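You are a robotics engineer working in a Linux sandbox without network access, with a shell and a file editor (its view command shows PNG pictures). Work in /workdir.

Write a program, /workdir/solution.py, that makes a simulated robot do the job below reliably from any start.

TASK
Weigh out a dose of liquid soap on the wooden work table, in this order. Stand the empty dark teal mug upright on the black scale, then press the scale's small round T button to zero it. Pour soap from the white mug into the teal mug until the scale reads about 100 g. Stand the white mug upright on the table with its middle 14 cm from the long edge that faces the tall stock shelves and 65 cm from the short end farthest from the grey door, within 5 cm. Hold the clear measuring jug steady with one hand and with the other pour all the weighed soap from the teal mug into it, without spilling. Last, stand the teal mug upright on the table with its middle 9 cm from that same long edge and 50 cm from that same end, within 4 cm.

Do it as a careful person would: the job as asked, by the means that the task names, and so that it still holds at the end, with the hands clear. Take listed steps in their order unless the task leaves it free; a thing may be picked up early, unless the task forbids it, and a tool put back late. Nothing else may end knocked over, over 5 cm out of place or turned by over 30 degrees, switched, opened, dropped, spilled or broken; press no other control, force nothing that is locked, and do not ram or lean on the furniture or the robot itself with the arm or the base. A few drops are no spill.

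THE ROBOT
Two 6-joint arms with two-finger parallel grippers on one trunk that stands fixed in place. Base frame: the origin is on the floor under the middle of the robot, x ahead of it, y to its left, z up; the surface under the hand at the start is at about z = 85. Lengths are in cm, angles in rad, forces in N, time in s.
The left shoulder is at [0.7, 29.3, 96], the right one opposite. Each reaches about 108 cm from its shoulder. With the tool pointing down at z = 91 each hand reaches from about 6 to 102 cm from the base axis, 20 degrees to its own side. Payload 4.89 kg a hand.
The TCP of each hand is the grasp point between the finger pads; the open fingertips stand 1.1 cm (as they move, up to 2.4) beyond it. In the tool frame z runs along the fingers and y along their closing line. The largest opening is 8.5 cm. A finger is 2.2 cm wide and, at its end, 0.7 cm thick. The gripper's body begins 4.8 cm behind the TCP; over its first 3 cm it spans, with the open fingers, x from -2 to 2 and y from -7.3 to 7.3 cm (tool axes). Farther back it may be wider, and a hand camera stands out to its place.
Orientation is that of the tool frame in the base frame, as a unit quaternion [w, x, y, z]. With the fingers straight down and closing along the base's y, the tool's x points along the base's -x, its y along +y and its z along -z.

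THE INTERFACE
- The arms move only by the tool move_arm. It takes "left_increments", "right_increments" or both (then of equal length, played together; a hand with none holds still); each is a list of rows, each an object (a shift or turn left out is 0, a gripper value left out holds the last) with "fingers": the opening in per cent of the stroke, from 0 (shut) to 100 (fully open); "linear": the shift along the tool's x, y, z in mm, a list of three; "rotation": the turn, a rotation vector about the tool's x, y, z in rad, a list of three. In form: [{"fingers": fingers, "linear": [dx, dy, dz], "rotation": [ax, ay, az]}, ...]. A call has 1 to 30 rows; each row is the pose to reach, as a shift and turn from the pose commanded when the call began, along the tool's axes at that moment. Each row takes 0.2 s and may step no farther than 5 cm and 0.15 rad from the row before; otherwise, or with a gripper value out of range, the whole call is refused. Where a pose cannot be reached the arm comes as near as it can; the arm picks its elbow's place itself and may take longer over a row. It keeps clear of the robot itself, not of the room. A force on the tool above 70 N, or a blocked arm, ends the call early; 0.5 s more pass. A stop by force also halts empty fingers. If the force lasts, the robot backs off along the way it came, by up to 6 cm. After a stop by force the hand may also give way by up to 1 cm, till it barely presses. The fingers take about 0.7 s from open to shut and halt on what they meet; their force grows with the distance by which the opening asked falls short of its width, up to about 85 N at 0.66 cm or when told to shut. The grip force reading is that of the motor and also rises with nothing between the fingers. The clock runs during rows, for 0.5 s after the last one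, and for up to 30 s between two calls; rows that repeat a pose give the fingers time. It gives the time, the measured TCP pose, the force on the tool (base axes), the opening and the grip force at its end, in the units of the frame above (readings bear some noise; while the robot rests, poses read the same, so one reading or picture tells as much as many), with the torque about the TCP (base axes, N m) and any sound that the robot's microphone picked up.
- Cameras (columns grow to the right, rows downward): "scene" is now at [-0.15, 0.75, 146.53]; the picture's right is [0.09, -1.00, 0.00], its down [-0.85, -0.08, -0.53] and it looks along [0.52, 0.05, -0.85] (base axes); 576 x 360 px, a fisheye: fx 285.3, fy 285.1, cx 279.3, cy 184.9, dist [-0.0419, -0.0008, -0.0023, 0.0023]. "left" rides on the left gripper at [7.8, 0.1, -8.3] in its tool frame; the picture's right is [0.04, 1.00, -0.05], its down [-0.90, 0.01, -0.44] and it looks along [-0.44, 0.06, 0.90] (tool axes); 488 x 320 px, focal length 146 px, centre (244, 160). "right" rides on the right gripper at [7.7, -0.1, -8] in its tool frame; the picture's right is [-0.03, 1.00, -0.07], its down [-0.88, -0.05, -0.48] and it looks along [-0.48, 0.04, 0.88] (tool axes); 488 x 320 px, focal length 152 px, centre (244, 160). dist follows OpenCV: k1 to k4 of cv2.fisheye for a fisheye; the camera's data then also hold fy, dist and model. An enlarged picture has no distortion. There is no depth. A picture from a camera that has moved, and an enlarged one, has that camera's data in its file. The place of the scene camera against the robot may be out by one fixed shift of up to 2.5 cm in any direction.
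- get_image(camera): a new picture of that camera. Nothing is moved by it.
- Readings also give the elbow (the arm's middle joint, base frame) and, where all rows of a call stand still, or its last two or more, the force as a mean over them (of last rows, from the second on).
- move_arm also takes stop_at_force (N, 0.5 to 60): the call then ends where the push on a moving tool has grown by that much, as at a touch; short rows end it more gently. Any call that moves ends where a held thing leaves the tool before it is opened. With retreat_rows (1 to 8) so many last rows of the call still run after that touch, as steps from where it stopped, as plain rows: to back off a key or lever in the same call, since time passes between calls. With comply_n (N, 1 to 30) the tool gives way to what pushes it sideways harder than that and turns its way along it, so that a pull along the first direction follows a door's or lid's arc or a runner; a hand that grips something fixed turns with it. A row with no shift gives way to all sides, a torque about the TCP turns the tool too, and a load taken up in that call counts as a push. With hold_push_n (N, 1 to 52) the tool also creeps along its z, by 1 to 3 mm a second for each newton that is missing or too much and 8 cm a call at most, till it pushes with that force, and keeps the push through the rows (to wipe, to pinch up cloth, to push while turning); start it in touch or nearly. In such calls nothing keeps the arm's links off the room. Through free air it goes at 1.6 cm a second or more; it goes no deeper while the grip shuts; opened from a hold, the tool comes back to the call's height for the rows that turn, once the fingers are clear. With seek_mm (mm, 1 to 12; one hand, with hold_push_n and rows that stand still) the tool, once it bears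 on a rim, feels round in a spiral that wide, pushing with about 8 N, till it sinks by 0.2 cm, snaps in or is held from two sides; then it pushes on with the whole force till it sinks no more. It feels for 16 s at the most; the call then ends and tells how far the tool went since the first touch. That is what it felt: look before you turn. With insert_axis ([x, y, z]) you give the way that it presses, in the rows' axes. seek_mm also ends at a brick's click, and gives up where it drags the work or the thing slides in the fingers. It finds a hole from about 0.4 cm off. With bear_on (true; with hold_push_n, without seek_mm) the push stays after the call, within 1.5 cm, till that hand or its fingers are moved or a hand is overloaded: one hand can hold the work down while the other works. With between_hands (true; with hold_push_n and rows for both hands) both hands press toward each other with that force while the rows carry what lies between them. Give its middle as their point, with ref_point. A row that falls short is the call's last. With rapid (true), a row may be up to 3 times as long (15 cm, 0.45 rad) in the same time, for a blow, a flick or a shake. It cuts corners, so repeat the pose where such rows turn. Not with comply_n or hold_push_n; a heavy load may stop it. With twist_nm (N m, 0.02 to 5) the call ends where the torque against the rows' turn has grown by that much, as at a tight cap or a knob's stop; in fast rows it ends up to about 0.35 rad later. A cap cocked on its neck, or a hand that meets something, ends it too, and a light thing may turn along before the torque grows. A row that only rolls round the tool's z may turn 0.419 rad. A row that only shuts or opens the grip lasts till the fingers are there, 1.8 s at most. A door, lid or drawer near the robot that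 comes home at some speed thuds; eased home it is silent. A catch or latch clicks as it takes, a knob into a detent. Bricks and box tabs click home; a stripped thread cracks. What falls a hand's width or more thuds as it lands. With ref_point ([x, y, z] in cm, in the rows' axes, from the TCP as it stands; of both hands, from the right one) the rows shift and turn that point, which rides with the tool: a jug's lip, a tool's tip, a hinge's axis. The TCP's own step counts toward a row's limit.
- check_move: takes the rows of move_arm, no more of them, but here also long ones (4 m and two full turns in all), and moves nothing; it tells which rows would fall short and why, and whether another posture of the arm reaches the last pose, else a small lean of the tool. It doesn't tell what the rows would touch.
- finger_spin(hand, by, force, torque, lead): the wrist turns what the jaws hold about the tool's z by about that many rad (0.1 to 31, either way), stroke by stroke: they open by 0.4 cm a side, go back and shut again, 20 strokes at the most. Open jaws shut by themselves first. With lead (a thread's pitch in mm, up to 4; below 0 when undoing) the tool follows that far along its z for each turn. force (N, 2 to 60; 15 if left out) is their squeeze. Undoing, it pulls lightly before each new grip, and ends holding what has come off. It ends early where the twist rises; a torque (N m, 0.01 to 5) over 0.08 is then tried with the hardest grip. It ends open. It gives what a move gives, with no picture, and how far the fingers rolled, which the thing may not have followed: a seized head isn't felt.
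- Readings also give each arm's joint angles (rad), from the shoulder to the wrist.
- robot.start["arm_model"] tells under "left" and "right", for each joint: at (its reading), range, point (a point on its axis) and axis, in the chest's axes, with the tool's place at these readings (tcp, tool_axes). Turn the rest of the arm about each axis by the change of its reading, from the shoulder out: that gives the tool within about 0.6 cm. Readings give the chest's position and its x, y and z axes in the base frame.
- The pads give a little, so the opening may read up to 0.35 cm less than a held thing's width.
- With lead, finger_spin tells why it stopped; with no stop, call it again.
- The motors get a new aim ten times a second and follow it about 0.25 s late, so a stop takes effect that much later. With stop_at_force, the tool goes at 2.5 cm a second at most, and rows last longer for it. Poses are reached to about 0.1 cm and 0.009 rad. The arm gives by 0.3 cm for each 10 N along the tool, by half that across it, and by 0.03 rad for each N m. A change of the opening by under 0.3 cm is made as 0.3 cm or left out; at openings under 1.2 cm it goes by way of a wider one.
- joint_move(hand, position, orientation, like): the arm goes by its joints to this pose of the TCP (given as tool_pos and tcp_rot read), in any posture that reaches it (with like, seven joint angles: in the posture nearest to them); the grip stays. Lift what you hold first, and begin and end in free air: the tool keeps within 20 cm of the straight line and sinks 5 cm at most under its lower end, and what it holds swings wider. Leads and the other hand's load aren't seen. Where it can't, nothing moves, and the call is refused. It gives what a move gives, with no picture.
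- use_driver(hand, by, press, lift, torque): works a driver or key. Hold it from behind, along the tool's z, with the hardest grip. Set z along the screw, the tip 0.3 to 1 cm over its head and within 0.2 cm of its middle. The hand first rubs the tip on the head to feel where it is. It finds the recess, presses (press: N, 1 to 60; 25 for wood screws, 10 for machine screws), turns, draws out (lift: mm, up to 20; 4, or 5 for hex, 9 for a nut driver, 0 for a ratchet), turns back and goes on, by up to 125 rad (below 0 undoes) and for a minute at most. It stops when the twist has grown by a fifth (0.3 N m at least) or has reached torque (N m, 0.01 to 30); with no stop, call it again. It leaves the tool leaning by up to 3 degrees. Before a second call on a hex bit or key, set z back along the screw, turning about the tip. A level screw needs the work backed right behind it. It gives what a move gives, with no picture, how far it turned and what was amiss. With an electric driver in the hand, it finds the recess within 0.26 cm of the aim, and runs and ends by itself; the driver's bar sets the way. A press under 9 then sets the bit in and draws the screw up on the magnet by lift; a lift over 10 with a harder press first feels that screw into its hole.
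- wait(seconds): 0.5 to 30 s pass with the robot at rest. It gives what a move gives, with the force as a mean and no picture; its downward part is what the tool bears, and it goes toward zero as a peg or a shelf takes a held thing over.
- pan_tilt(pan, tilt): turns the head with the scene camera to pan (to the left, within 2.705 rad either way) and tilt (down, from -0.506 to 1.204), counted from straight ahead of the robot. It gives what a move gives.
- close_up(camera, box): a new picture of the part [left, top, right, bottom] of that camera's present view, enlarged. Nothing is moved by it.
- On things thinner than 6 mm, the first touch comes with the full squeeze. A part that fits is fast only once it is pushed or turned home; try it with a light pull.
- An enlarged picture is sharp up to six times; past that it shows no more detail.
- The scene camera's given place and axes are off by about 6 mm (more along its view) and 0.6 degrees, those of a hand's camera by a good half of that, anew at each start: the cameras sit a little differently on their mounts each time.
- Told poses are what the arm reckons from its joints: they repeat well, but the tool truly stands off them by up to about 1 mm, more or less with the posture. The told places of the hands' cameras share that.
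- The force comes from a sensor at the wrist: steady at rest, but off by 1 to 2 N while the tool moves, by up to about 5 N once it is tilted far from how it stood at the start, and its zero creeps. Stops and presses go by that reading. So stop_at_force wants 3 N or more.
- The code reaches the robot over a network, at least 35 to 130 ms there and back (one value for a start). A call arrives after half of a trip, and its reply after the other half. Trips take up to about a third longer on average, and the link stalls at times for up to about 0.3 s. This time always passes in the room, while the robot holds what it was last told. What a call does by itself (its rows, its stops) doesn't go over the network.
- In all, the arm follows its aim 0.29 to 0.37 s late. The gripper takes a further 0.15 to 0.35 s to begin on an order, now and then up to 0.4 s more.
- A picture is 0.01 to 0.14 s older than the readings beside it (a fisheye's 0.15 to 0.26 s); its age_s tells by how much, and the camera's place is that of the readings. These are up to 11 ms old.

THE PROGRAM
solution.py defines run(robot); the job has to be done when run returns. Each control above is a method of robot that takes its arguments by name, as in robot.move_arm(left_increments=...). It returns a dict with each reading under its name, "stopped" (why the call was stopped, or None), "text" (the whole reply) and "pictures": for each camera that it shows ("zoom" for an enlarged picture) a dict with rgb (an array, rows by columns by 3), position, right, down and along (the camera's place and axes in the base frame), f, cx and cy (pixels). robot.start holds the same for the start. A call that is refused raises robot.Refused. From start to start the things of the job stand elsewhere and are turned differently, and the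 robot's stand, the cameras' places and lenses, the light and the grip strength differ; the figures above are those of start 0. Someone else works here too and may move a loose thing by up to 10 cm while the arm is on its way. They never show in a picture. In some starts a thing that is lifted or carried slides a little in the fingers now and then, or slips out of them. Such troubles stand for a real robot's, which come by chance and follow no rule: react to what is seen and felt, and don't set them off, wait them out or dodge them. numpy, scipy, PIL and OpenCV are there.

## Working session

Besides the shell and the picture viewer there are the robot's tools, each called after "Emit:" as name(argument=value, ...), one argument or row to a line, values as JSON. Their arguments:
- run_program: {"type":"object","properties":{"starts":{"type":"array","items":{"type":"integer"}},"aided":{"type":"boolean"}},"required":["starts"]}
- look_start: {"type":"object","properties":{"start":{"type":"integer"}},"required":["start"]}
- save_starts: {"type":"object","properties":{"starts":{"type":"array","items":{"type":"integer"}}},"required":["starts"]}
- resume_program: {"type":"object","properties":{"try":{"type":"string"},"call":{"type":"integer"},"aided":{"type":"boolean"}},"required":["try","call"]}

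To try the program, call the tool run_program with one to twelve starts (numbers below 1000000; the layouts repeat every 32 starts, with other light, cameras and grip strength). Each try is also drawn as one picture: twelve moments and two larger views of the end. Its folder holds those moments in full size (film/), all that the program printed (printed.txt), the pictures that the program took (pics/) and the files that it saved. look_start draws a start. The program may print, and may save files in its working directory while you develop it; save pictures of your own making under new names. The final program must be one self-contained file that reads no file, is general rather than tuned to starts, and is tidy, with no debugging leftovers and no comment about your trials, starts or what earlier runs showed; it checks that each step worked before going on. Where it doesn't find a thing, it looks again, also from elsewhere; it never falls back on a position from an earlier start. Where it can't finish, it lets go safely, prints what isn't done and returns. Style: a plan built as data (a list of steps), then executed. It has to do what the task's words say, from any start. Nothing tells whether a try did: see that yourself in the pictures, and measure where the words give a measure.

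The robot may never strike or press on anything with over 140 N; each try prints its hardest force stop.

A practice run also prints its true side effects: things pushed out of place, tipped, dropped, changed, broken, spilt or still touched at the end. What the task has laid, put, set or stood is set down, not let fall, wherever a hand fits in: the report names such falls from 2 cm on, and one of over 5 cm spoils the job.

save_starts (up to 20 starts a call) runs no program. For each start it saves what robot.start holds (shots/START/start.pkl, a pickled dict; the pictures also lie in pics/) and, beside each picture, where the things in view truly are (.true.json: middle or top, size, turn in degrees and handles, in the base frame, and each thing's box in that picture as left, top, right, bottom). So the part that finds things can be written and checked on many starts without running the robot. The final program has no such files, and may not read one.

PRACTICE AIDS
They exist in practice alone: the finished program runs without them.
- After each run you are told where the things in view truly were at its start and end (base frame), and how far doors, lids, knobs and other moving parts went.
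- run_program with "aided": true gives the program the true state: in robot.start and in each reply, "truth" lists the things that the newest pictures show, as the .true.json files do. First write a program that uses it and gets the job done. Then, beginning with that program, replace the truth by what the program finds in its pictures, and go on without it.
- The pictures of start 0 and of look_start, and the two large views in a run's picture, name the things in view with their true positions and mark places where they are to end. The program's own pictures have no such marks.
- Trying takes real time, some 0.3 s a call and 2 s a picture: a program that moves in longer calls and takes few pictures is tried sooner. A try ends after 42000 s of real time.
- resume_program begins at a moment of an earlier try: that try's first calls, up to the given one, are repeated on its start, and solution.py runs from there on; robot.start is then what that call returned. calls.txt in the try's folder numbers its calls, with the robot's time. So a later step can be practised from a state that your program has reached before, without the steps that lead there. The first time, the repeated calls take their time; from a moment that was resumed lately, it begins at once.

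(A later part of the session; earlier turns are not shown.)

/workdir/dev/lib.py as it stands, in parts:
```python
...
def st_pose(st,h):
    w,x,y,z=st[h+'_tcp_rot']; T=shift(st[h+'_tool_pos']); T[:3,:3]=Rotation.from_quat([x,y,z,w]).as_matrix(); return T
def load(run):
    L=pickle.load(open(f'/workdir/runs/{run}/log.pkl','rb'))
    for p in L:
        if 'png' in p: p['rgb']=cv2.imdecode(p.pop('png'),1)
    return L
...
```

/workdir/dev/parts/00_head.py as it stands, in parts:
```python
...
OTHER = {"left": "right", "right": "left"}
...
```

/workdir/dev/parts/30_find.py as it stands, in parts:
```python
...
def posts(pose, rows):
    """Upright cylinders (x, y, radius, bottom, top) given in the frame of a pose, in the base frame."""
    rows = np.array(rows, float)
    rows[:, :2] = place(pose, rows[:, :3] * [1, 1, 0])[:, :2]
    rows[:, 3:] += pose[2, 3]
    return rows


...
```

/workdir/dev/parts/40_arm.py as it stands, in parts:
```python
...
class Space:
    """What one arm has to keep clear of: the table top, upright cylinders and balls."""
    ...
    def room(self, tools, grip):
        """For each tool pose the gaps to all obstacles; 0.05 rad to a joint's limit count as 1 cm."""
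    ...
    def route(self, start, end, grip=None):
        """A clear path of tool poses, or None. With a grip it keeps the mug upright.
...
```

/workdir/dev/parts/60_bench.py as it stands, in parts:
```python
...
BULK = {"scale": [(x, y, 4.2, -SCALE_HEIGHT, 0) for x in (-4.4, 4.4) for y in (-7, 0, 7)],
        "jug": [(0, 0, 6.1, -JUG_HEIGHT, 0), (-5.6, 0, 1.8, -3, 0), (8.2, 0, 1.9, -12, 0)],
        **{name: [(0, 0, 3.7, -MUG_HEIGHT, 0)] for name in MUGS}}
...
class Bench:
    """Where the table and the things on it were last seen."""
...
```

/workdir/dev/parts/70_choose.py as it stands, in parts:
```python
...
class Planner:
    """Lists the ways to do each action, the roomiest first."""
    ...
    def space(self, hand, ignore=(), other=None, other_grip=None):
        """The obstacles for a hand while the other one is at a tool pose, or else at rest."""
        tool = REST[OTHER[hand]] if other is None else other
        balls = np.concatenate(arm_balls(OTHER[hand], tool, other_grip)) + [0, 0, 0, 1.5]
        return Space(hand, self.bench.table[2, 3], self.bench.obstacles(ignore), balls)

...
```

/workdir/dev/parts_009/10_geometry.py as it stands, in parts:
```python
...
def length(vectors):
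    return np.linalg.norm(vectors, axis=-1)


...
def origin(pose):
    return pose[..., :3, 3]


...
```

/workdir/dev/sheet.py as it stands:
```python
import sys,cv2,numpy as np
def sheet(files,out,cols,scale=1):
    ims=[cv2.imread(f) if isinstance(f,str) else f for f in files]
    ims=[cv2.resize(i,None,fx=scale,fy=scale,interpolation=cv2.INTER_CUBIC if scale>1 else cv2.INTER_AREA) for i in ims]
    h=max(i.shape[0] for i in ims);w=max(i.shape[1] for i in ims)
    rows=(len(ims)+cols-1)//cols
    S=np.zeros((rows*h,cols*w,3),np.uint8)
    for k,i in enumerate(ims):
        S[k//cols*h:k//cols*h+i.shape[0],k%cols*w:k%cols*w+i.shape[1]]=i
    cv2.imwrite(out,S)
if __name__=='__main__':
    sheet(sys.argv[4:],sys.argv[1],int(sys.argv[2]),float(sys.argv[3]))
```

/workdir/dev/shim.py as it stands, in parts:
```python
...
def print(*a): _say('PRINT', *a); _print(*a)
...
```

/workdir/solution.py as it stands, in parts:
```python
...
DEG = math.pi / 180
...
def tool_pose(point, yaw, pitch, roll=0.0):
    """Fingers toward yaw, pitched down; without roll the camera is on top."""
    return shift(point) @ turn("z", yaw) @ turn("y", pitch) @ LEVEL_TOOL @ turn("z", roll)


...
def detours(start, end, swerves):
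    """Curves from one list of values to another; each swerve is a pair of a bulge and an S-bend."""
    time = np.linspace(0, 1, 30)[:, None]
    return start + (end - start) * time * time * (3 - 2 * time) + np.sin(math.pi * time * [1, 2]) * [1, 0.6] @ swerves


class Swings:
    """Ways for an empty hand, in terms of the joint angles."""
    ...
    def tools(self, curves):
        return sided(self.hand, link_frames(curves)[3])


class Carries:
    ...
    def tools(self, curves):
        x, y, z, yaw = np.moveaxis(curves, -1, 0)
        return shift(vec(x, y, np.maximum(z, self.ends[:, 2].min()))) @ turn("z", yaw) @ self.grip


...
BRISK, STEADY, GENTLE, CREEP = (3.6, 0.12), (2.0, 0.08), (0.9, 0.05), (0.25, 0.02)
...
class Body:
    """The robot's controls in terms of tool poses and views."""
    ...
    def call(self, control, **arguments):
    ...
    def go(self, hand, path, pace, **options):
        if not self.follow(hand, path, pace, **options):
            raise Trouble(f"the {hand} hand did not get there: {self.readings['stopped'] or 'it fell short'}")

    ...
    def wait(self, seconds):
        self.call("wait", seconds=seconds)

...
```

View /workdir/pics/a.png

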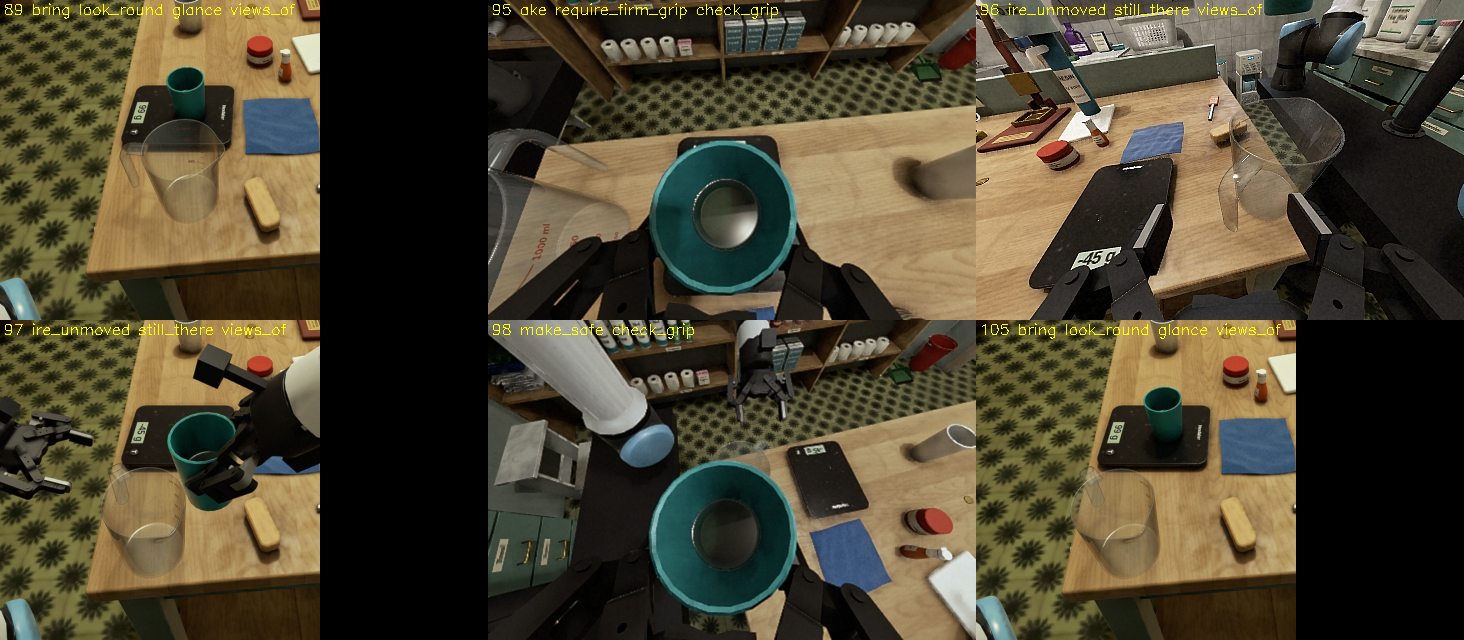

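```bash
cd /workdir && cat > dev/t_route.py <<'E'
exec(open('/workdir/dev/lib.py').read())
import types
for run,i0,i1,mughand in (('013_start65',95,96,'right'),('013_start71',103,104,'left')):
    L=load(run); a,b=L[i0],L[i1]
    bench=Bench(None); bench.table=a['table']; bench.poses=a['poses']; bench.bystanders=a['by']
    pl=Planner(bench); hold=OTHER[mughand]
    grip=b['grip']
    jug=posts(a['poses']['jug'],BULK['jug'])
    for hand,g,other,og in ((mughand,grip,st_pose(a['st'],hold),None),(hold,None,st_pose(b['st'],mughand),grip)):
        sp=pl.space(hand,['teal'],other,og)
        path=sp.route(st_pose(a['st'],hand),st_pose(b['st'],hand),g)
        s2=Space(hand,0,jug,np.array([[0,0,0,1.]]))
        r=s2.room(path,g)[:,:3].min(1)
        print(run,hand,'least room to jug',r.min())
        for k in range(0,30,3): print('   ',origin(path[k]),round(r[k],1))
E
python dev/t_route.py; python - <<'E'
exec(open('/workdir/dev/lib.py').read())
import glob
for d in sorted(glob.glob('/workdir/runs/01[023]_*')):
    try: L=pickle.load(open(d+'/log.pkl','rb'))
    except: continue
    last={}
    for i,p in enumerate(L):
        for x in p['st'].get('truth',[]):
            n=x['name']
            if 'centre' not in x: continue
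            if n in ('worn soap end','measuring jug'):
                if n in last and length(np.array(last[n]['centre'])-x['centre'])>1.5: print(d[-11:],i,n,last[n]['centre'],last[n]['yaw'],x['centre'],x['yaw'],x.get('tilt'))
                last[n]=x
E
```

```text
013_start65 right least room to jug 5.437479622456056
    [60.18 12.82 97.66] 5.4
    [62.48 12.56 99.44] 8.1
    [ 62.92  11.86 101.95] 9.6
    [ 61.6   10.83 104.83] 10.2
    [ 58.69   9.6  107.78] 8.2
    [ 54.43   8.26 110.51] 6.3
    [ 49.2    6.95 112.79] 7.1
    [ 43.46   5.77 114.41] 8.7
    [ 37.78   4.84 115.24] 9.5
    [ 32.82   4.27 115.13] 9.5
013_start65 left least room to jug 6.038407702660483
    [ 50.27  37.75 124.43] 25.3
    [ 50.3   37.64 123.44] 25.3
    [ 50.3   37.27 120.8 ] 24.6
    [ 50.02  36.55 117.08] 21.4
    [ 49.32  35.45 112.85] 17.7
    [ 48.12  33.99 108.67] 13.9
    [ 46.56  32.31 104.97] 10.5
    [ 44.88  30.65 102.04] 8.0
    [ 43.39  29.25 100.  ] 6.6
    [42.43 28.37 98.89] 6.1
013_start71 left least room to jug 9.26470310916219
    [65.03 11.42 98.69] 11.4
    [ 64.75  11.58 100.46] 11.5
    [ 63.99  12.03 102.95] 11.1
    [ 62.88  12.67 105.8 ] 11.1
    [ 61.52  13.43 108.72] 9.7
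    [ 60.04  14.23 111.41] 9.3
    [ 58.56  15.02 113.65] 9.6
    [ 57.21  15.71 115.24] 10.1
    [ 56.14  16.26 116.03] 10.3
    [ 55.48  16.59 115.92] 9.9
013_start71 right least room to jug 5.464038039187536
    [ 42.02 -39.97 128.04] 41.0
    [ 43.   -39.73 127.43] 41.2
    [ 45.6  -38.6  125.67] 41.8
    [ 49.07 -35.79 122.81] 42.6
    [ 52.28 -30.72 119.01] 41.3
    [ 53.94 -23.66 114.65] 33.0
    [ 53.29 -15.72 110.24] 23.3
    [ 50.57  -8.41 106.34] 14.5
    [ 46.99  -2.91 103.37] 8.3
    [ 44.22   0.19 101.64] 5.8
010_start10 38 worn soap end [114.7, -21.0, 86.5] -167.0 [114.4, -28.3, 86.5] -177.0 0
010_start10 39 worn soap end [114.4, -28.3, 86.5] -177.0 [114.7, -21.0, 86.5] -167.0 0
010_start10 39 worn soap end [114.7, -21.0, 86.5] -167.0 [114.4, -28.3, 86.5] -177.0 0
010_start10 40 worn soap end [114.4, -28.3, 86.5] -177.0 [114.7, -21.0, 86.5] -167.0 0
010_start10 40 worn soap end [114.7, -21.0, 86.5] -167.0 [114.4, -28.3, 86.5] -177.0 0
010_start10 41 worn soap end [114.4, -28.3, 86.5] -177.0 [114.7, -21.0, 86.5] -167.0 0
010_start10 41 worn soap end [114.7, -21.0, 86.5] -167.0 [114.4, -28.3, 86.5] -177.0 0
010_start10 41 worn soap end [114.4, -28.3, 86.5] -177.0 [122.1, -21.2, 86.5] -172.0 0
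010_start10 82 worn soap end [122.1, -21.2, 86.5] -172.0 [114.7, -21.0, 86.5] -167.0 0
010_start10 82 worn soap end [114.7, -21.0, 86.5] -167.0 [114.4, -28.3, 86.5] -177.0 0
010_start10 82 worn soap end [114.4, -28.3, 86.5] -177.0 [122.1, -21.2, 86.5] -172.0 0
010_start10 83 worn soap end [122.1, -21.2, 86.5] -172.0 [114.7, -21.0, 86.5] -167.0 0
010_start10 83 worn soap end [114.7, -21.0, 86.5] -167.0 [114.4, -28.3, 86.5] -177.0 0
010_start10 108 worn soap end [114.4, -28.3, 86.5] -177.0 [114.7, -21.0, 86.5] -167.0 0
010_start11 38 worn soap end [111.2, -9.5, 84.9] -165.0 [111.3, -16.8, 84.9] -175.0 0
010_start11 39 worn soap end [111.3, -16.8, 84.9] -175.0 [111.2, -9.5, 84.9] -165.0 0
010_start11 39 worn soap end [111.2, -9.5, 84.9] -165.0 [111.3, -16.8, 84.9] -175.0 0
010_start11 40 worn soap end [111.3, -16.8, 84.9] -175.0 [111.2, -9.5, 84.9] -165.0 0
010_start11 40 worn soap end [111.2, -9.5, 84.9] -165.0 [118.8, -16.3, 84.9] -180.0 0
010_start11 41 worn soap end [118.8, -16.3, 84.9] -180.0 [111.3, -16.8, 84.9] -175.0 0
010_start11 41 worn soap end [111.3, -16.8, 84.9] -175.0 [111.2, -9.5, 84.9] -165.0 0
010_start11 41 worn soap end [111.2, -9.5, 84.9] -165.0 [118.8, -16.3, 84.9] -180.0 0
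010_start11 80 worn soap end [118.8, -16.3, 84.9] -180.0 [111.2, -9.5, 84.9] -165.0 0
010_start11 80 worn soap end [111.2, -9.5, 84.9] -165.0 [111.3, -16.8, 84.9] -175.0 0
010_start11 80 worn soap end [111.3, -16.8, 84.9] -175.0 [118.7, -9.3, 84.9] -170.0 0
010_start11 81 worn soap end [118.7, -9.3, 84.9] -170.0 [111.2, -9.5, 84.9] -165.0 0
010_start11 81 worn soap end [111.2, -9.5, 84.9] -165.0 [111.3, -16.8, 84.9] -175.0 0
010_start11 105 worn soap end [111.3, -16.8, 84.9] -175.0 [111.2, -9.5, 84.9] -165.0 0
010_start13 19 worn soap end [116.8, -21.7, 86.6] -171.0 [116.1, -28.9, 86.6] 179.0 0
010_start13 20 worn soap end [116.1, -28.9, 86.6] 179.0 [116.8, -21.7, 86.6] -171.0 0
010_start13 20 worn soap end [116.8, -21.7, 86.6] -171.0 [116.1, -28.9, 86.6] 179.0 0
010_start13 38 worn soap end [116.1, -28.9, 86.6] 179.0 [116.8, -21.7, 86.6] -171.0 0
010_start13 38 worn soap end [116.8, -21.7, 86.6] -171.0 [116.1, -28.9, 86.6] 179.0 0
010_start13 39 worn soap end [116.1, -28.9, 86.6] 179.0 [116.8, -21.7, 86.6] -171.0 0
010_start13 39 worn soap end [116.8, -21.7, 86.6] -171.0 [116.1, -28.9, 86.6] 179.0 0
010_start13 39 worn soap end [116.1, -28.9, 86.6] 179.0 [124.3, -22.3, 86.6] -176.0 0
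010_start13 40 worn soap end [124.3, -22.3, 86.6] -176.0 [116.8, -21.7, 86.6] -171.0 0
010_start13 40 worn soap end [116.8, -21.7, 86.6] -171.0 [116.1, -28.9, 86.6] 179.0 0
010_start13 40 worn soap end [116.1, -28.9, 86.6] 179.0 [124.3, -22.3, 86.6] -176.0 0
010_start13 40 worn soap end [124.3, -22.3, 86.6] -176.0 [123.5, -29.3, 86.6] 174.0 0
010_start13 41 worn soap end [123.5, -29.3, 86.6] 174.0 [116.8, -21.7, 86.6] -171.0 0
010_start13 41 worn soap end [116.8, -21.7, 86.6] -171.0 [116.1, -28.9, 86.6] 179.0 0
010_start13 41 worn soap end [116.1, -28.9, 86.6] 179.0 [124.3, -22.3, 86.6] -176.0 0
010_start13 80 worn soap end [124.3, -22.3, 86.6] -176.0 [116.8, -21.7, 86.6] -171.0 0
010_start13 80 worn soap end [116.8, -21.7, 86.6] -171.0 [116.1, -28.9, 86.6] 179.0 0
010_start13 80 worn soap end [116.1, -28.9, 86.6] 179.0 [124.3, -22.3, 86.6] -176.0 0
010_start13 81 worn soap end [124.3, -22.3, 86.6] -176.0 [116.8, -21.7, 86.6] -171.0 0
010_start13 81 worn soap end [116.8, -21.7, 86.6] -171.0 [116.1, -28.9, 86.6] 179.0 0
010_start14 19 worn soap end [118.1, -4.3, 85.1] -163.0 [118.4, -11.5, 85.1] -173.0 0
010_start14 20 worn soap end [118.4, -11.5, 85.1] -173.0 [118.1, -4.3, 85.1] -163.0 0
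010_start14 39 worn soap end [118.1, -4.3, 85.1] -163.0 [118.4, -11.5, 85.1] -173.0 0
010_start14 40 worn soap end [118.4, -11.5, 85.1] -173.0 [118.1, -4.3, 85.1] -163.0 0
010_start14 40 worn soap end [118.1, -4.3, 85.1] -163.0 [118.4, -11.5, 85.1] -173.0 0
010_start14 41 worn soap end [118.4, -11.5, 85.1] -173.0 [118.1, -4.3, 85.1] -163.0 0
010_start14 41 worn soap end [118.1, -4.3, 85.1] -163.0 [118.4, -11.5, 85.1] -173.0 0
010_start14 74 worn soap end [118.4, -11.5, 85.1] -173.0 [118.1, -4.3, 85.1] -163.0 0
010_start14 74 worn soap end [118.1, -4.3, 85.1] -163.0 [118.4, -11.5, 85.1] -173.0 0
010_start14 74 worn soap end [118.4, -11.5, 85.1] -173.0 [125.6, -3.8, 85.1] -168.0 0
010_start14 75 worn soap end [125.6, -3.8, 85.1] -168.0 [118.1, -4.3, 85.1] -163.0 0
010_start14 75 worn soap end [118.1, -4.3, 85.1] -163.0 [118.4, -11.5, 85.1] -173.0 0
010_start14 75 worn soap end [118.4, -11.5, 85.1] -173.0 [125.9, -10.8, 85.1] -178.0 0
010_start14 92 worn soap end [125.9, -10.8, 85.1] -178.0 [118.1, -4.3, 85.1] -163.0 0
010_start15 38 worn soap end [117.2, -10.2, 85.6] -166.0 [117.0, -17.4, 85.6] -176.0 0
010_start15 38 worn soap end [117.0, -17.4, 85.6] -176.0 [124.7, -10.2, 85.6] -171.0 0
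010_start15 39 worn soap end [124.7, -10.2, 85.6] -171.0 [117.2, -10.2, 85.6] -166.0 0
010_start15 39 worn soap end [117.2, -10.2, 85.6] -166.0 [117.0, -17.4, 85.6] -176.0 0
010_start15 39 worn soap end [117.0, -17.4, 85.6] -176.0 [124.7, -10.2, 85.6] -171.0 0
010_start15 40 worn soap end [124.7, -10.2, 85.6] -171.0 [117.2, -10.2, 85.6] -166.0 0
010_start15 40 worn soap end [117.2, -10.2, 85.6] -166.0 [117.0, -17.4, 85.6] -176.0 0
010_start15 40 worn soap end [117.0, -17.4, 85.6] -176.0 [124.7, -10.2, 85.6] -171.0 0
010_start15 40 worn soap end [124.7, -10.2, 85.6] -171.0 [124.5, -17.2, 85.6] 179.0 0
010_start15 41 worn soap end [124.5, -17.2, 85.6] 179.0 [117.2, -10.2, 85.6] -166.0 0
010_start15 41 worn soap end [117.2, -10.2, 85.6] -166.0 [117.0, -17.4, 85.6] -176.0 0
010_start15 41 worn soap end [117.0, -17.4, 85.6] -176.0 [124.7, -10.2, 85.6] -171.0 0
010_start15 41 worn soap end [124.7, -10.2, 85.6] -171.0 [124.5, -17.2, 85.6] 179.0 0
010_start15 74 worn soap end [124.5, -17.2, 85.6] 179.0 [117.2, -10.2, 85.6] -166.0 0
010_start15 74 worn soap end [117.2, -10.2, 85.6] -166.0 [117.0, -17.4, 85.6] -176.0 0
010_start15 74 worn soap end [117.0, -17.4, 85.6] -176.0 [124.7, -10.2, 85.6] -171.0 0
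010_start15 75 worn soap end [124.7, -10.2, 85.6] -171.0 [117.2, -10.2, 85.6] -166.0 0
010_start15 75 worn soap end [117.2, -10.2, 85.6] -166.0 [117.0, -17.4, 85.6] -176.0 0
010_start15 75 worn soap end [117.0, -17.4, 85.6] -176.0 [124.7, -10.2, 85.6] -171.0 0
010_start15 112 worn soap end [124.7, -10.2, 85.6] -171.0 [117.2, -10.2, 85.6] -166.0 0
010_start32 46 worn soap end [116.8, -21.3, 85.6] -169.0 [116.3, -28.5, 85.6] -179.0 0
010_start32 46 worn soap end [116.3, -28.5, 85.6] -179.0 [124.3, -21.7, 85.6] -174.0 0
010_start32 46 worn soap end [124.3, -21.7, 85.6] -174.0 [123.8, -28.7, 85.6] 176.0 0
010_start32 47 worn soap end [123.8, -28.7, 85.6] 176.0 [116.8, -21.3, 85.6] -169.0 0
010_start32 47 worn soap end [116.8, -21.3, 85.6] -169.0 [116.3, -28.5, 85.6] -179.0 0
010_start32 47 worn soap end [116.3, -28.5, 85.6] -179.0 [124.3, -21.7, 85.6] -174.0 0
010_start32 47 worn soap end [124.3, -21.7, 85.6] -174.0 [123.8, -28.7, 85.6] 176.0 0
010_start32 48 worn soap end [123.8, -28.7, 85.6] 176.0 [116.8, -21.3, 85.6] -169.0 0
010_start32 48 worn soap end [116.8, -21.3, 85.6] -169.0 [116.3, -28.5, 85.6] -179.0 0
010_start32 48 worn soap end [116.3, -28.5, 85.6] -179.0 [124.3, -21.7, 85.6] -174.0 0
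010_start32 48 worn soap end [124.3, -21.7, 85.6] -174.0 [123.8, -28.7, 85.6] 176.0 0
010_start32 49 worn soap end [123.8, -28.7, 85.6] 176.0 [116.8, -21.3, 85.6] -169.0 0
010_start32 49 worn soap end [116.8, -21.3, 85.6] -169.0 [116.3, -28.5, 85.6] -179.0 0
010_start32 49 worn soap end [116.3, -28.5, 85.6] -179.0 [124.3, -21.7, 85.6] -174.0 0
010_start32 49 worn soap end [124.3, -21.7, 85.6] -174.0 [123.8, -28.7, 85.6] 176.0 0
010_start32 90 worn soap end [123.8, -28.7, 85.6] 176.0 [116.8, -21.3, 85.6] -169.0 0
010_start32 90 worn soap end [116.8, -21.3, 85.6] -169.0 [116.3, -28.5, 85.6] -179.0 0
010_start32 90 worn soap end [116.3, -28.5, 85.6] -179.0 [124.3, -21.7, 85.6] -174.0 0
010_start32 90 worn soap end [124.3, -21.7, 85.6] -174.0 [123.8, -28.7, 85.6] 176.0 0
010_start32 91 worn soap end [123.8, -28.7, 85.6] 176.0 [116.8, -21.3, 85.6] -169.0 0
010_start32 91 worn soap end [116.8, -21.3, 85.6] -169.0 [116.3, -28.5, 85.6] -179.0 0
010_start32 91 worn soap end [116.3, -28.5, 85.6] -179.0 [124.3, -21.7, 85.6] -174.0 0
010_start32 108 worn soap end [124.3, -21.7, 85.6] -174.0 [116.8, -21.3, 85.6] -169.0 0
010_start33 38 worn soap end [114.9, 2.3, 84.6] -160.0 [115.5, -4.9, 84.6] -170.0 0
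010_start33 39 worn soap end [115.5, -4.9, 84.6] -170.0 [114.9, 2.3, 84.6] -160.0 0
010_start33 39 worn soap end [114.9, 2.3, 84.6] -160.0 [115.5, -4.9, 84.6] -170.0 0
010_start33 39 worn soap end [115.5, -4.9, 84.6] -170.0 [122.3, 3.1, 84.6] -165.0 0
010_start33 40 worn soap end [122.3, 3.1, 84.6] -165.0 [114.9, 2.3, 84.6] -160.0 0
010_start33 40 worn soap end [114.9, 2.3, 84.6] -160.0 [115.5, -4.9, 84.6] -170.0 0
010_start33 40 worn soap end [115.5, -4.9, 84.6] -170.0 [122.3, 3.1, 84.6] -165.0 0
010_start33 41 worn soap end [122.3, 3.1, 84.6] -165.0 [114.9, 2.3, 84.6] -160.0 0
010_start33 41 worn soap end [114.9, 2.3, 84.6] -160.0 [115.5, -4.9, 84.6] -170.0 0
010_start33 41 worn soap end [115.5, -4.9, 84.6] -170.0 [122.3, 3.1, 84.6] -165.0 0
010_start33 76 worn soap end [122.3, 3.1, 84.6] -165.0 [114.9, 2.3, 84.6] -160.0 0
010_start33 76 worn soap end [114.9, 2.3, 84.6] -160.0 [115.5, -4.9, 84.6] -170.0 0
010_start33 76 worn soap end [115.5, -4.9, 84.6] -170.0 [122.3, 3.1, 84.6] -165.0 0
010_start33 77 worn soap end [122.3, 3.1, 84.6] -165.0 [114.9, 2.3, 84.6] -160.0 0
010_start33 77 worn soap end [114.9, 2.3, 84.6] -160.0 [122.3, 3.1, 84.6] -165.0 0
010_start33 77 worn soap end [122.3, 3.1, 84.6] -165.0 [115.5, -4.9, 84.6] -170.0 0
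010_start33 101 worn soap end [115.5, -4.9, 84.6] -170.0 [114.9, 2.3, 84.6] -160.0 0
010_start34 39 worn soap end [114.7, 0.1, 85.9] -159.0 [115.4, -7.1, 85.9] -169.0 0
010_start34 80 worn soap end [115.4, -7.1, 85.9] -169.0 [114.7, 0.1, 85.9] -159.0 0
010_start34 80 worn soap end [114.7, 0.1, 85.9] -159.0 [115.4, -7.1, 85.9] -169.0 0
010_start34 80 worn soap end [115.4, -7.1, 85.9] -169.0 [122.1, 1.0, 85.9] -164.0 0
010_start34 81 worn soap end [122.1, 1.0, 85.9] -164.0 [114.7, 0.1, 85.9] -159.0 0
010_start34 81 worn soap end [114.7, 0.1, 85.9] -159.0 [122.1, 1.0, 85.9] -164.0 0
010_start34 81 worn soap end [122.1, 1.0, 85.9] -164.0 [115.4, -7.1, 85.9] -169.0 0
010_start34 90 worn soap end [115.4, -7.1, 85.9] -169.0 [114.7, 0.1, 85.9] -159.0 0
010_start35 18 worn soap end [112.2, -16.5, 84.9] -166.0 [112.1, -23.7, 84.9] -176.0 0
010_start35 19 worn soap end [112.1, -23.7, 84.9] -176.0 [112.2, -16.5, 84.9] -166.0 0
010_start35 19 worn soap end [112.2, -16.5, 84.9] -166.0 [112.1, -23.7, 84.9] -176.0 0
010_start35 19 worn soap end [112.1, -23.7, 84.9] -176.0 [119.7, -16.5, 84.9] -171.0 0
010_start35 20 worn soap end [119.7, -16.5, 84.9] -171.0 [112.2, -16.5, 84.9] -166.0 0
010_start35 20 worn soap end [112.2, -16.5, 84.9] -166.0 [112.1, -23.7, 84.9] -176.0 0
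010_start35 38 worn soap end [112.1, -23.7, 84.9] -176.0 [112.2, -16.5, 84.9] -166.0 0
010_start35 38 worn soap end [112.2, -16.5, 84.9] -166.0 [112.1, -23.7, 84.9] -176.0 0
010_start35 38 worn soap end [112.1, -23.7, 84.9] -176.0 [119.7, -16.5, 84.9] -171.0 0
010_start35 39 worn soap end [119.7, -16.5, 84.9] -171.0 [112.2, -16.5, 84.9] -166.0 0
010_start35 39 worn soap end [112.2, -16.5, 84.9] -166.0 [112.1, -23.7, 84.9] -176.0 0
010_start35 39 worn soap end [112.1, -23.7, 84.9] -176.0 [119.7, -16.5, 84.9] -171.0 0
010_start35 40 worn soap end [119.7, -16.5, 84.9] -171.0 [112.2, -16.5, 84.9] -166.0 0
010_start35 40 worn soap end [112.2, -16.5, 84.9] -166.0 [112.1, -23.7, 84.9] -176.0 0
010_start35 40 worn soap end [112.1, -23.7, 84.9] -176.0 [119.7, -16.5, 84.9] -171.0 0
010_start35 40 worn soap end [119.7, -16.5, 84.9] -171.0 [119.6, -23.4, 84.9] 179.0 0
010_start35 41 worn soap end [119.6, -23.4, 84.9] 179.0 [112.2, -16.5, 84.9] -166.0 0
010_start35 41 worn soap end [112.2, -16.5, 84.9] -166.0 [112.1, -23.7, 84.9] -176.0 0
010_start35 41 worn soap end [112.1, -23.7, 84.9] -176.0 [119.7, -16.5, 84.9] -171.0 0
010_start35 41 worn soap end [119.7, -16.5, 84.9] -171.0 [119.6, -23.4, 84.9] 179.0 0
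010_start35 82 worn soap end [119.6, -23.4, 84.9] 179.0 [112.2, -16.5, 84.9] -166.0 0
010_start35 82 worn soap end [112.2, -16.5, 84.9] -166.0 [112.1, -23.7, 84.9] -176.0 0
010_start35 82 worn soap end [112.1, -23.7, 84.9] -176.0 [119.7, -16.5, 84.9] -171.0 0
010_start35 83 worn soap end [119.7, -16.5, 84.9] -171.0 [112.2, -16.5, 84.9] -166.0 0
010_start35 83 worn soap end [112.2, -16.5, 84.9] -166.0 [119.7, -16.5, 84.9] -171.0 0
010_start35 100 worn soap end [119.7, -16.5, 84.9] -171.0 [112.2, -16.5, 84.9] -166.0 0
010_start36 39 worn soap end [109.9, -18.7, 85.8] -166.0 [109.7, -25.9, 85.8] -176.0 0
010_start36 39 worn soap end [109.7, -25.9, 85.8] -176.0 [117.3, -18.7, 85.8] -171.0 0
< truncated lines 203-509 >
...3_start46 47 worn soap end [118.1, -4.3, 85.1] -163.0 [118.4, -11.5, 85.1] -173.0 0
013_start46 48 worn soap end [118.4, -11.5, 85.1] -173.0 [118.1, -4.3, 85.1] -163.0 0
013_start46 48 worn soap end [118.1, -4.3, 85.1] -163.0 [118.4, -11.5, 85.1] -173.0 0
013_start46 49 worn soap end [118.4, -11.5, 85.1] -173.0 [118.1, -4.3, 85.1] -163.0 0
013_start46 49 worn soap end [118.1, -4.3, 85.1] -163.0 [118.4, -11.5, 85.1] -173.0 0
013_start46 49 worn soap end [118.4, -11.5, 85.1] -173.0 [125.6, -3.8, 85.1] -168.0 0
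013_start46 50 worn soap end [125.6, -3.8, 85.1] -168.0 [118.1, -4.3, 85.1] -163.0 0
013_start46 50 worn soap end [118.1, -4.3, 85.1] -163.0 [118.4, -11.5, 85.1] -173.0 0
013_start46 89 worn soap end [118.4, -11.5, 85.1] -173.0 [118.1, -4.3, 85.1] -163.0 0
013_start46 89 worn soap end [118.1, -4.3, 85.1] -163.0 [118.4, -11.5, 85.1] -173.0 0
013_start46 89 worn soap end [118.4, -11.5, 85.1] -173.0 [125.6, -3.8, 85.1] -168.0 0
013_start46 90 worn soap end [125.6, -3.8, 85.1] -168.0 [118.1, -4.3, 85.1] -163.0 0
013_start46 90 worn soap end [118.1, -4.3, 85.1] -163.0 [118.4, -11.5, 85.1] -173.0 0
013_start46 90 worn soap end [118.4, -11.5, 85.1] -173.0 [125.6, -3.8, 85.1] -168.0 0
013_start46 110 worn soap end [125.6, -3.8, 85.1] -168.0 [118.1, -4.3, 85.1] -163.0 0
013_start47 47 worn soap end [117.2, -10.2, 85.6] -166.0 [117.0, -17.4, 85.6] -176.0 0
013_start47 47 worn soap end [117.0, -17.4, 85.6] -176.0 [124.7, -10.2, 85.6] -171.0 0
013_start47 48 worn soap end [124.7, -10.2, 85.6] -171.0 [117.2, -10.2, 85.6] -166.0 0
013_start47 48 worn soap end [117.2, -10.2, 85.6] -166.0 [117.0, -17.4, 85.6] -176.0 0
013_start47 48 worn soap end [117.0, -17.4, 85.6] -176.0 [124.7, -10.2, 85.6] -171.0 0
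013_start47 49 worn soap end [124.7, -10.2, 85.6] -171.0 [117.2, -10.2, 85.6] -166.0 0
013_start47 49 worn soap end [117.2, -10.2, 85.6] -166.0 [117.0, -17.4, 85.6] -176.0 0
013_start47 49 worn soap end [117.0, -17.4, 85.6] -176.0 [124.7, -10.2, 85.6] -171.0 0
013_start47 49 worn soap end [124.7, -10.2, 85.6] -171.0 [124.5, -17.2, 85.6] 179.0 0
013_start47 50 worn soap end [124.5, -17.2, 85.6] 179.0 [117.2, -10.2, 85.6] -166.0 0
013_start47 50 worn soap end [117.2, -10.2, 85.6] -166.0 [117.0, -17.4, 85.6] -176.0 0
013_start47 50 worn soap end [117.0, -17.4, 85.6] -176.0 [124.7, -10.2, 85.6] -171.0 0
013_start47 50 worn soap end [124.7, -10.2, 85.6] -171.0 [124.5, -17.2, 85.6] 179.0 0
013_start47 87 worn soap end [124.5, -17.2, 85.6] 179.0 [117.2, -10.2, 85.6] -166.0 0
013_start47 87 worn soap end [117.2, -10.2, 85.6] -166.0 [117.0, -17.4, 85.6] -176.0 0
013_start47 87 worn soap end [117.0, -17.4, 85.6] -176.0 [124.7, -10.2, 85.6] -171.0 0
013_start47 88 worn soap end [124.7, -10.2, 85.6] -171.0 [117.2, -10.2, 85.6] -166.0 0
013_start47 88 worn soap end [117.2, -10.2, 85.6] -166.0 [117.0, -17.4, 85.6] -176.0 0
013_start47 88 worn soap end [117.0, -17.4, 85.6] -176.0 [124.7, -10.2, 85.6] -171.0 0
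013_start47 121 worn soap end [124.7, -10.2, 85.6] -171.0 [117.2, -10.2, 85.6] -166.0 0
013_start64 47 worn soap end [116.8, -21.3, 85.6] -169.0 [116.3, -28.5, 85.6] -179.0 0
013_start64 48 worn soap end [116.3, -28.5, 85.6] -179.0 [116.8, -21.3, 85.6] -169.0 0
013_start64 48 worn soap end [116.8, -21.3, 85.6] -169.0 [116.3, -28.5, 85.6] -179.0 0
013_start64 48 worn soap end [116.3, -28.5, 85.6] -179.0 [124.3, -21.7, 85.6] -174.0 0
013_start64 48 worn soap end [124.3, -21.7, 85.6] -174.0 [123.8, -28.7, 85.6] 176.0 0
013_start64 49 worn soap end [123.8, -28.7, 85.6] 176.0 [116.8, -21.3, 85.6] -169.0 0
013_start64 49 worn soap end [116.8, -21.3, 85.6] -169.0 [116.3, -28.5, 85.6] -179.0 0
013_start64 49 worn soap end [116.3, -28.5, 85.6] -179.0 [124.3, -21.7, 85.6] -174.0 0
013_start64 49 worn soap end [124.3, -21.7, 85.6] -174.0 [123.8, -28.7, 85.6] 176.0 0
013_start64 50 worn soap end [123.8, -28.7, 85.6] 176.0 [116.8, -21.3, 85.6] -169.0 0
013_start64 50 worn soap end [116.8, -21.3, 85.6] -169.0 [116.3, -28.5, 85.6] -179.0 0
013_start64 50 worn soap end [116.3, -28.5, 85.6] -179.0 [124.3, -21.7, 85.6] -174.0 0
013_start64 50 worn soap end [124.3, -21.7, 85.6] -174.0 [123.8, -28.7, 85.6] 176.0 0
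013_start64 91 worn soap end [123.8, -28.7, 85.6] 176.0 [116.8, -21.3, 85.6] -169.0 0
013_start64 91 worn soap end [116.8, -21.3, 85.6] -169.0 [116.3, -28.5, 85.6] -179.0 0
013_start64 91 worn soap end [116.3, -28.5, 85.6] -179.0 [124.3, -21.7, 85.6] -174.0 0
013_start64 91 worn soap end [124.3, -21.7, 85.6] -174.0 [123.8, -28.7, 85.6] 176.0 0
013_start64 92 worn soap end [123.8, -28.7, 85.6] 176.0 [116.8, -21.3, 85.6] -169.0 0
013_start64 92 worn soap end [116.8, -21.3, 85.6] -169.0 [116.3, -28.5, 85.6] -179.0 0
013_start64 92 worn soap end [116.3, -28.5, 85.6] -179.0 [124.3, -21.7, 85.6] -174.0 0
013_start64 112 worn soap end [124.3, -21.7, 85.6] -174.0 [116.8, -21.3, 85.6] -169.0 0
013_start65 47 worn soap end [114.9, 2.3, 84.6] -160.0 [115.5, -4.9, 84.6] -170.0 0
013_start65 48 worn soap end [115.5, -4.9, 84.6] -170.0 [114.9, 2.3, 84.6] -160.0 0
013_start65 48 worn soap end [114.9, 2.3, 84.6] -160.0 [115.5, -4.9, 84.6] -170.0 0
013_start65 48 worn soap end [115.5, -4.9, 84.6] -170.0 [122.3, 3.1, 84.6] -165.0 0
013_start65 49 worn soap end [122.3, 3.1, 84.6] -165.0 [114.9, 2.3, 84.6] -160.0 0
013_start65 49 worn soap end [114.9, 2.3, 84.6] -160.0 [115.5, -4.9, 84.6] -170.0 0
013_start65 49 worn soap end [115.5, -4.9, 84.6] -170.0 [122.3, 3.1, 84.6] -165.0 0
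013_start65 50 worn soap end [122.3, 3.1, 84.6] -165.0 [114.9, 2.3, 84.6] -160.0 0
013_start65 50 worn soap end [114.9, 2.3, 84.6] -160.0 [115.5, -4.9, 84.6] -170.0 0
013_start65 50 worn soap end [115.5, -4.9, 84.6] -170.0 [122.3, 3.1, 84.6] -165.0 0
013_start65 83 worn soap end [122.3, 3.1, 84.6] -165.0 [114.9, 2.3, 84.6] -160.0 0
013_start65 83 worn soap end [114.9, 2.3, 84.6] -160.0 [115.5, -4.9, 84.6] -170.0 0
013_start65 83 worn soap end [115.5, -4.9, 84.6] -170.0 [122.3, 3.1, 84.6] -165.0 0
013_start65 83 worn soap end [122.3, 3.1, 84.6] -165.0 [122.9, -3.8, 84.6] -175.0 0
013_start65 84 worn soap end [122.9, -3.8, 84.6] -175.0 [114.9, 2.3, 84.6] -160.0 0
013_start65 84 worn soap end [114.9, 2.3, 84.6] -160.0 [122.3, 3.1, 84.6] -165.0 0
013_start65 84 worn soap end [122.3, 3.1, 84.6] -165.0 [115.5, -4.9, 84.6] -170.0 0
013_start65 96 measuring jug [41.4, 13.1, 91.3] 85.0 [36.2, 18.2, 91.4] 42.0 2
013_start65 120 worn soap end [115.5, -4.9, 84.6] -170.0 [114.9, 2.3, 84.6] -160.0 0
013_start66 48 worn soap end [114.7, 0.1, 85.9] -159.0 [115.4, -7.1, 85.9] -169.0 0
013_start66 50 worn soap end [115.4, -7.1, 85.9] -169.0 [114.7, 0.1, 85.9] -159.0 0
013_start66 89 worn soap end [114.7, 0.1, 85.9] -159.0 [115.4, -7.1, 85.9] -169.0 0
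013_start66 89 worn soap end [115.4, -7.1, 85.9] -169.0 [122.1, 1.0, 85.9] -164.0 0
013_start66 90 worn soap end [122.1, 1.0, 85.9] -164.0 [114.7, 0.1, 85.9] -159.0 0
013_start66 90 worn soap end [114.7, 0.1, 85.9] -159.0 [122.1, 1.0, 85.9] -164.0 0
013_start66 90 worn soap end [122.1, 1.0, 85.9] -164.0 [115.4, -7.1, 85.9] -169.0 0
013_start66 110 worn soap end [115.4, -7.1, 85.9] -169.0 [114.7, 0.1, 85.9] -159.0 0
013_start67 21 worn soap end [112.2, -16.5, 84.9] -166.0 [112.1, -23.7, 84.9] -176.0 0
013_start67 22 worn soap end [112.1, -23.7, 84.9] -176.0 [112.2, -16.5, 84.9] -166.0 0
013_start67 22 worn soap end [112.2, -16.5, 84.9] -166.0 [112.1, -23.7, 84.9] -176.0 0
013_start67 23 worn soap end [112.1, -23.7, 84.9] -176.0 [112.2, -16.5, 84.9] -166.0 0
013_start67 23 worn soap end [112.2, -16.5, 84.9] -166.0 [112.1, -23.7, 84.9] -176.0 0
013_start67 47 worn soap end [112.1, -23.7, 84.9] -176.0 [112.2, -16.5, 84.9] -166.0 0
013_start67 47 worn soap end [112.2, -16.5, 84.9] -166.0 [112.1, -23.7, 84.9] -176.0 0
013_start67 47 worn soap end [112.1, -23.7, 84.9] -176.0 [119.7, -16.5, 84.9] -171.0 0
013_start67 48 worn soap end [119.7, -16.5, 84.9] -171.0 [112.2, -16.5, 84.9] -166.0 0
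013_start67 48 worn soap end [112.2, -16.5, 84.9] -166.0 [112.1, -23.7, 84.9] -176.0 0
013_start67 48 worn soap end [112.1, -23.7, 84.9] -176.0 [119.7, -16.5, 84.9] -171.0 0
013_start67 48 worn soap end [119.7, -16.5, 84.9] -171.0 [119.6, -23.4, 84.9] 179.0 0
013_start67 49 worn soap end [119.6, -23.4, 84.9] 179.0 [112.2, -16.5, 84.9] -166.0 0
013_start67 49 worn soap end [112.2, -16.5, 84.9] -166.0 [112.1, -23.7, 84.9] -176.0 0
013_start67 49 worn soap end [112.1, -23.7, 84.9] -176.0 [119.7, -16.5, 84.9] -171.0 0
013_start67 49 worn soap end [119.7, -16.5, 84.9] -171.0 [119.6, -23.4, 84.9] 179.0 0
013_start67 50 worn soap end [119.6, -23.4, 84.9] 179.0 [112.2, -16.5, 84.9] -166.0 0
013_start67 50 worn soap end [112.2, -16.5, 84.9] -166.0 [112.1, -23.7, 84.9] -176.0 0
013_start67 50 worn soap end [112.1, -23.7, 84.9] -176.0 [119.7, -16.5, 84.9] -171.0 0
013_start67 50 worn soap end [119.7, -16.5, 84.9] -171.0 [119.6, -23.4, 84.9] 179.0 0
013_start67 91 worn soap end [119.6, -23.4, 84.9] 179.0 [112.2, -16.5, 84.9] -166.0 0
013_start67 91 worn soap end [112.2, -16.5, 84.9] -166.0 [112.1, -23.7, 84.9] -176.0 0
013_start67 91 worn soap end [112.1, -23.7, 84.9] -176.0 [119.7, -16.5, 84.9] -171.0 0
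013_start67 92 worn soap end [119.7, -16.5, 84.9] -171.0 [112.2, -16.5, 84.9] -166.0 0
013_start67 92 worn soap end [112.2, -16.5, 84.9] -166.0 [119.7, -16.5, 84.9] -171.0 0
013_start67 112 worn soap end [119.7, -16.5, 84.9] -171.0 [112.2, -16.5, 84.9] -166.0 0
013_start68 47 worn soap end [109.9, -18.7, 85.8] -166.0 [109.7, -25.9, 85.8] -176.0 0
013_start68 47 worn soap end [109.7, -25.9, 85.8] -176.0 [117.4, -18.7, 85.8] -171.0 0
013_start68 48 worn soap end [117.4, -18.7, 85.8] -171.0 [109.9, -18.7, 85.8] -166.0 0
013_start68 48 worn soap end [109.9, -18.7, 85.8] -166.0 [109.7, -25.9, 85.8] -176.0 0
013_start68 48 worn soap end [109.7, -25.9, 85.8] -176.0 [117.4, -18.7, 85.8] -171.0 0
013_start68 49 worn soap end [117.4, -18.7, 85.8] -171.0 [109.7, -25.9, 85.8] -176.0 0
013_start68 49 worn soap end [109.7, -25.9, 85.8] -176.0 [109.9, -18.7, 85.8] -166.0 0
013_start68 49 worn soap end [109.9, -18.7, 85.8] -166.0 [117.2, -25.6, 85.8] 179.0 0
013_start68 49 worn soap end [117.2, -25.6, 85.8] 179.0 [117.4, -18.7, 85.8] -171.0 0
013_start68 50 worn soap end [117.4, -18.7, 85.8] -171.0 [109.7, -25.9, 85.8] -176.0 0
013_start68 50 worn soap end [109.7, -25.9, 85.8] -176.0 [109.9, -18.7, 85.8] -166.0 0
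013_start68 89 worn soap end [109.9, -18.7, 85.8] -166.0 [109.7, -25.9, 85.8] -176.0 0
013_start68 90 worn soap end [109.7, -25.9, 85.8] -176.0 [109.9, -18.7, 85.8] -166.0 0
013_start69 21 worn soap end [119.9, -2.2, 86.2] -161.0 [120.4, -9.5, 86.2] -171.0 0
013_start69 21 worn soap end [120.4, -9.5, 86.2] -171.0 [127.3, -1.6, 86.2] -166.0 0
013_start69 22 worn soap end [127.3, -1.6, 86.2] -166.0 [119.9, -2.2, 86.2] -161.0 0
013_start69 22 worn soap end [119.9, -2.2, 86.2] -161.0 [120.4, -9.5, 86.2] -171.0 0
013_start69 22 worn soap end [120.4, -9.5, 86.2] -171.0 [127.3, -1.6, 86.2] -166.0 0
013_start69 23 worn soap end [127.3, -1.6, 86.2] -166.0 [119.9, -2.2, 86.2] -161.0 0
013_start69 23 worn soap end [119.9, -2.2, 86.2] -161.0 [120.4, -9.5, 86.2] -171.0 0
013_start69 23 worn soap end [120.4, -9.5, 86.2] -171.0 [127.3, -1.6, 86.2] -166.0 0
013_start69 47 worn soap end [127.3, -1.6, 86.2] -166.0 [119.9, -2.2, 86.2] -161.0 0
013_start69 47 worn soap end [119.9, -2.2, 86.2] -161.0 [120.4, -9.5, 86.2] -171.0 0
013_start69 48 worn soap end [120.4, -9.5, 86.2] -171.0 [119.9, -2.2, 86.2] -161.0 0
013_start69 48 worn soap end [119.9, -2.2, 86.2] -161.0 [120.4, -9.5, 86.2] -171.0 0
013_start69 49 worn soap end [120.4, -9.5, 86.2] -171.0 [119.9, -2.2, 86.2] -161.0 0
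013_start69 49 worn soap end [119.9, -2.2, 86.2] -161.0 [120.4, -9.5, 86.2] -171.0 0
013_start69 49 worn soap end [120.4, -9.5, 86.2] -171.0 [127.3, -1.6, 86.2] -166.0 0
013_start69 49 worn soap end [127.3, -1.6, 86.2] -166.0 [127.8, -8.5, 86.2] -176.0 0
013_start69 50 worn soap end [127.8, -8.5, 86.2] -176.0 [119.9, -2.2, 86.2] -161.0 0
013_start69 50 worn soap end [119.9, -2.2, 86.2] -161.0 [120.4, -9.5, 86.2] -171.0 0
013_start69 87 worn soap end [120.4, -9.5, 86.2] -171.0 [119.9, -2.2, 86.2] -161.0 0
013_start69 87 worn soap end [119.9, -2.2, 86.2] -161.0 [120.4, -9.5, 86.2] -171.0 0
013_start69 87 worn soap end [120.4, -9.5, 86.2] -171.0 [127.3, -1.6, 86.2] -166.0 0
013_start69 87 worn soap end [127.3, -1.6, 86.2] -166.0 [127.8, -8.5, 86.2] -176.0 0
013_start69 88 worn soap end [127.8, -8.5, 86.2] -176.0 [119.9, -2.2, 86.2] -161.0 0
013_start69 88 worn soap end [119.9, -2.2, 86.2] -161.0 [120.4, -9.5, 86.2] -171.0 0
013_start69 88 worn soap end [120.4, -9.5, 86.2] -171.0 [127.3, -1.6, 86.2] -166.0 0
013_start70 89 worn soap end [115.3, -19.0, 85.8] -170.0 [114.6, -26.2, 85.8] 180.0 0
013_start70 89 worn soap end [114.6, -26.2, 85.8] 180.0 [122.7, -19.5, 85.8] -175.0 0
013_start70 90 worn soap end [122.7, -19.5, 85.8] -175.0 [115.3, -19.0, 85.8] -170.0 0
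013_start70 90 worn soap end [115.3, -19.0, 85.8] -170.0 [114.6, -26.2, 85.8] 180.0 0
013_start70 90 worn soap end [114.6, -26.2, 85.8] 180.0 [122.7, -19.5, 85.8] -175.0 0
013_start71 47 worn soap end [117.9, -4.1, 85.9] -163.0 [118.1, -11.4, 85.9] -173.0 0
013_start71 47 worn soap end [118.1, -11.4, 85.9] -173.0 [125.4, -3.7, 85.9] -168.0 0
013_start71 48 worn soap end [125.4, -3.7, 85.9] -168.0 [117.9, -4.1, 85.9] -163.0 0
013_start71 48 worn soap end [117.9, -4.1, 85.9] -163.0 [118.1, -11.4, 85.9] -173.0 0
013_start71 48 worn soap end [118.1, -11.4, 85.9] -173.0 [125.4, -3.7, 85.9] -168.0 0
013_start71 48 worn soap end [125.4, -3.7, 85.9] -168.0 [125.6, -10.7, 85.9] -178.0 0
013_start71 49 worn soap end [125.6, -10.7, 85.9] -178.0 [117.9, -4.1, 85.9] -163.0 0
013_start71 49 worn soap end [117.9, -4.1, 85.9] -163.0 [118.1, -11.4, 85.9] -173.0 0
013_start71 49 worn soap end [118.1, -11.4, 85.9] -173.0 [125.4, -3.7, 85.9] -168.0 0
013_start71 49 worn soap end [125.4, -3.7, 85.9] -168.0 [125.6, -10.7, 85.9] -178.0 0
013_start71 50 worn soap end [125.6, -10.7, 85.9] -178.0 [117.9, -4.1, 85.9] -163.0 0
013_start71 50 worn soap end [117.9, -4.1, 85.9] -163.0 [118.1, -11.4, 85.9] -173.0 0
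013_start71 50 worn soap end [118.1, -11.4, 85.9] -173.0 [125.4, -3.7, 85.9] -168.0 0
013_start71 50 worn soap end [125.4, -3.7, 85.9] -168.0 [125.6, -10.7, 85.9] -178.0 0
013_start71 91 worn soap end [125.6, -10.7, 85.9] -178.0 [117.9, -4.1, 85.9] -163.0 0
013_start71 91 worn soap end [117.9, -4.1, 85.9] -163.0 [118.1, -11.4, 85.9] -173.0 0
013_start71 91 worn soap end [118.1, -11.4, 85.9] -173.0 [125.4, -3.7, 85.9] -168.0 0
013_start71 92 worn soap end [125.4, -3.7, 85.9] -168.0 [117.9, -4.1, 85.9] -163.0 0
013_start71 92 worn soap end [117.9, -4.1, 85.9] -163.0 [118.1, -11.4, 85.9] -173.0 0
013_start71 92 worn soap end [118.1, -11.4, 85.9] -173.0 [125.4, -3.7, 85.9] -168.0 0
013_start71 104 measuring jug [41.8, 15.0, 92.5] -84.0 [46.5, 12.6, 92.5] -85.0 0
013_start71 128 worn soap end [125.4, -3.7, 85.9] -168.0 [117.9, -4.1, 85.9] -163.0 0
```

```bash
cd /workdir && cat dev/build.sh; sed -n '174,180p' runs/013_start65/calls.txt; cat dev/parts/*.py > solution.py; cat >> solution.py <<'E'


def run(robot):
    body = Body(robot)
    end = tool_pose([42.21, 28.19, 98.67], -94 * DEG, 20 * DEG)
    fam = Swings("left", body.aims["left"], end)
    path = fam.tools(detours(*fam.ends, np.zeros((1, 2, 6))))[0]
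    def tell():
        r = body.call("get_image", camera="scene")
        print(body.readings["left_tool_pos"], body.readings["left_force"], [(t["centre"], t["yaw"], t["tilt"]) for t in r.get("truth", []) if t["name"] == "measuring jug"])
    tell()
    for k in (12, 16, 19, 22, 25, 27, 29):
        body.go("left", path[k], BRISK)
        print(body.readings.get("heard"), end=" ")
        tell()
    body.wait(2)
    tell()
E
```

```text
cd /workdir; if [ "$1" = final ]; then cat dev/parts/*.py > solution.py; else cat dev/parts/*.py dev/shim.py > solution.py; fi; python -c "import solution"; rm -rf __pycache__
174 242.9 s get_image
175 249.2 s move_arm
176 252.6 s move_arm
177 252.7 s get_image
178 252.7 s close_up
179 254.0 s get_image
180 257.8 s move_arm
```

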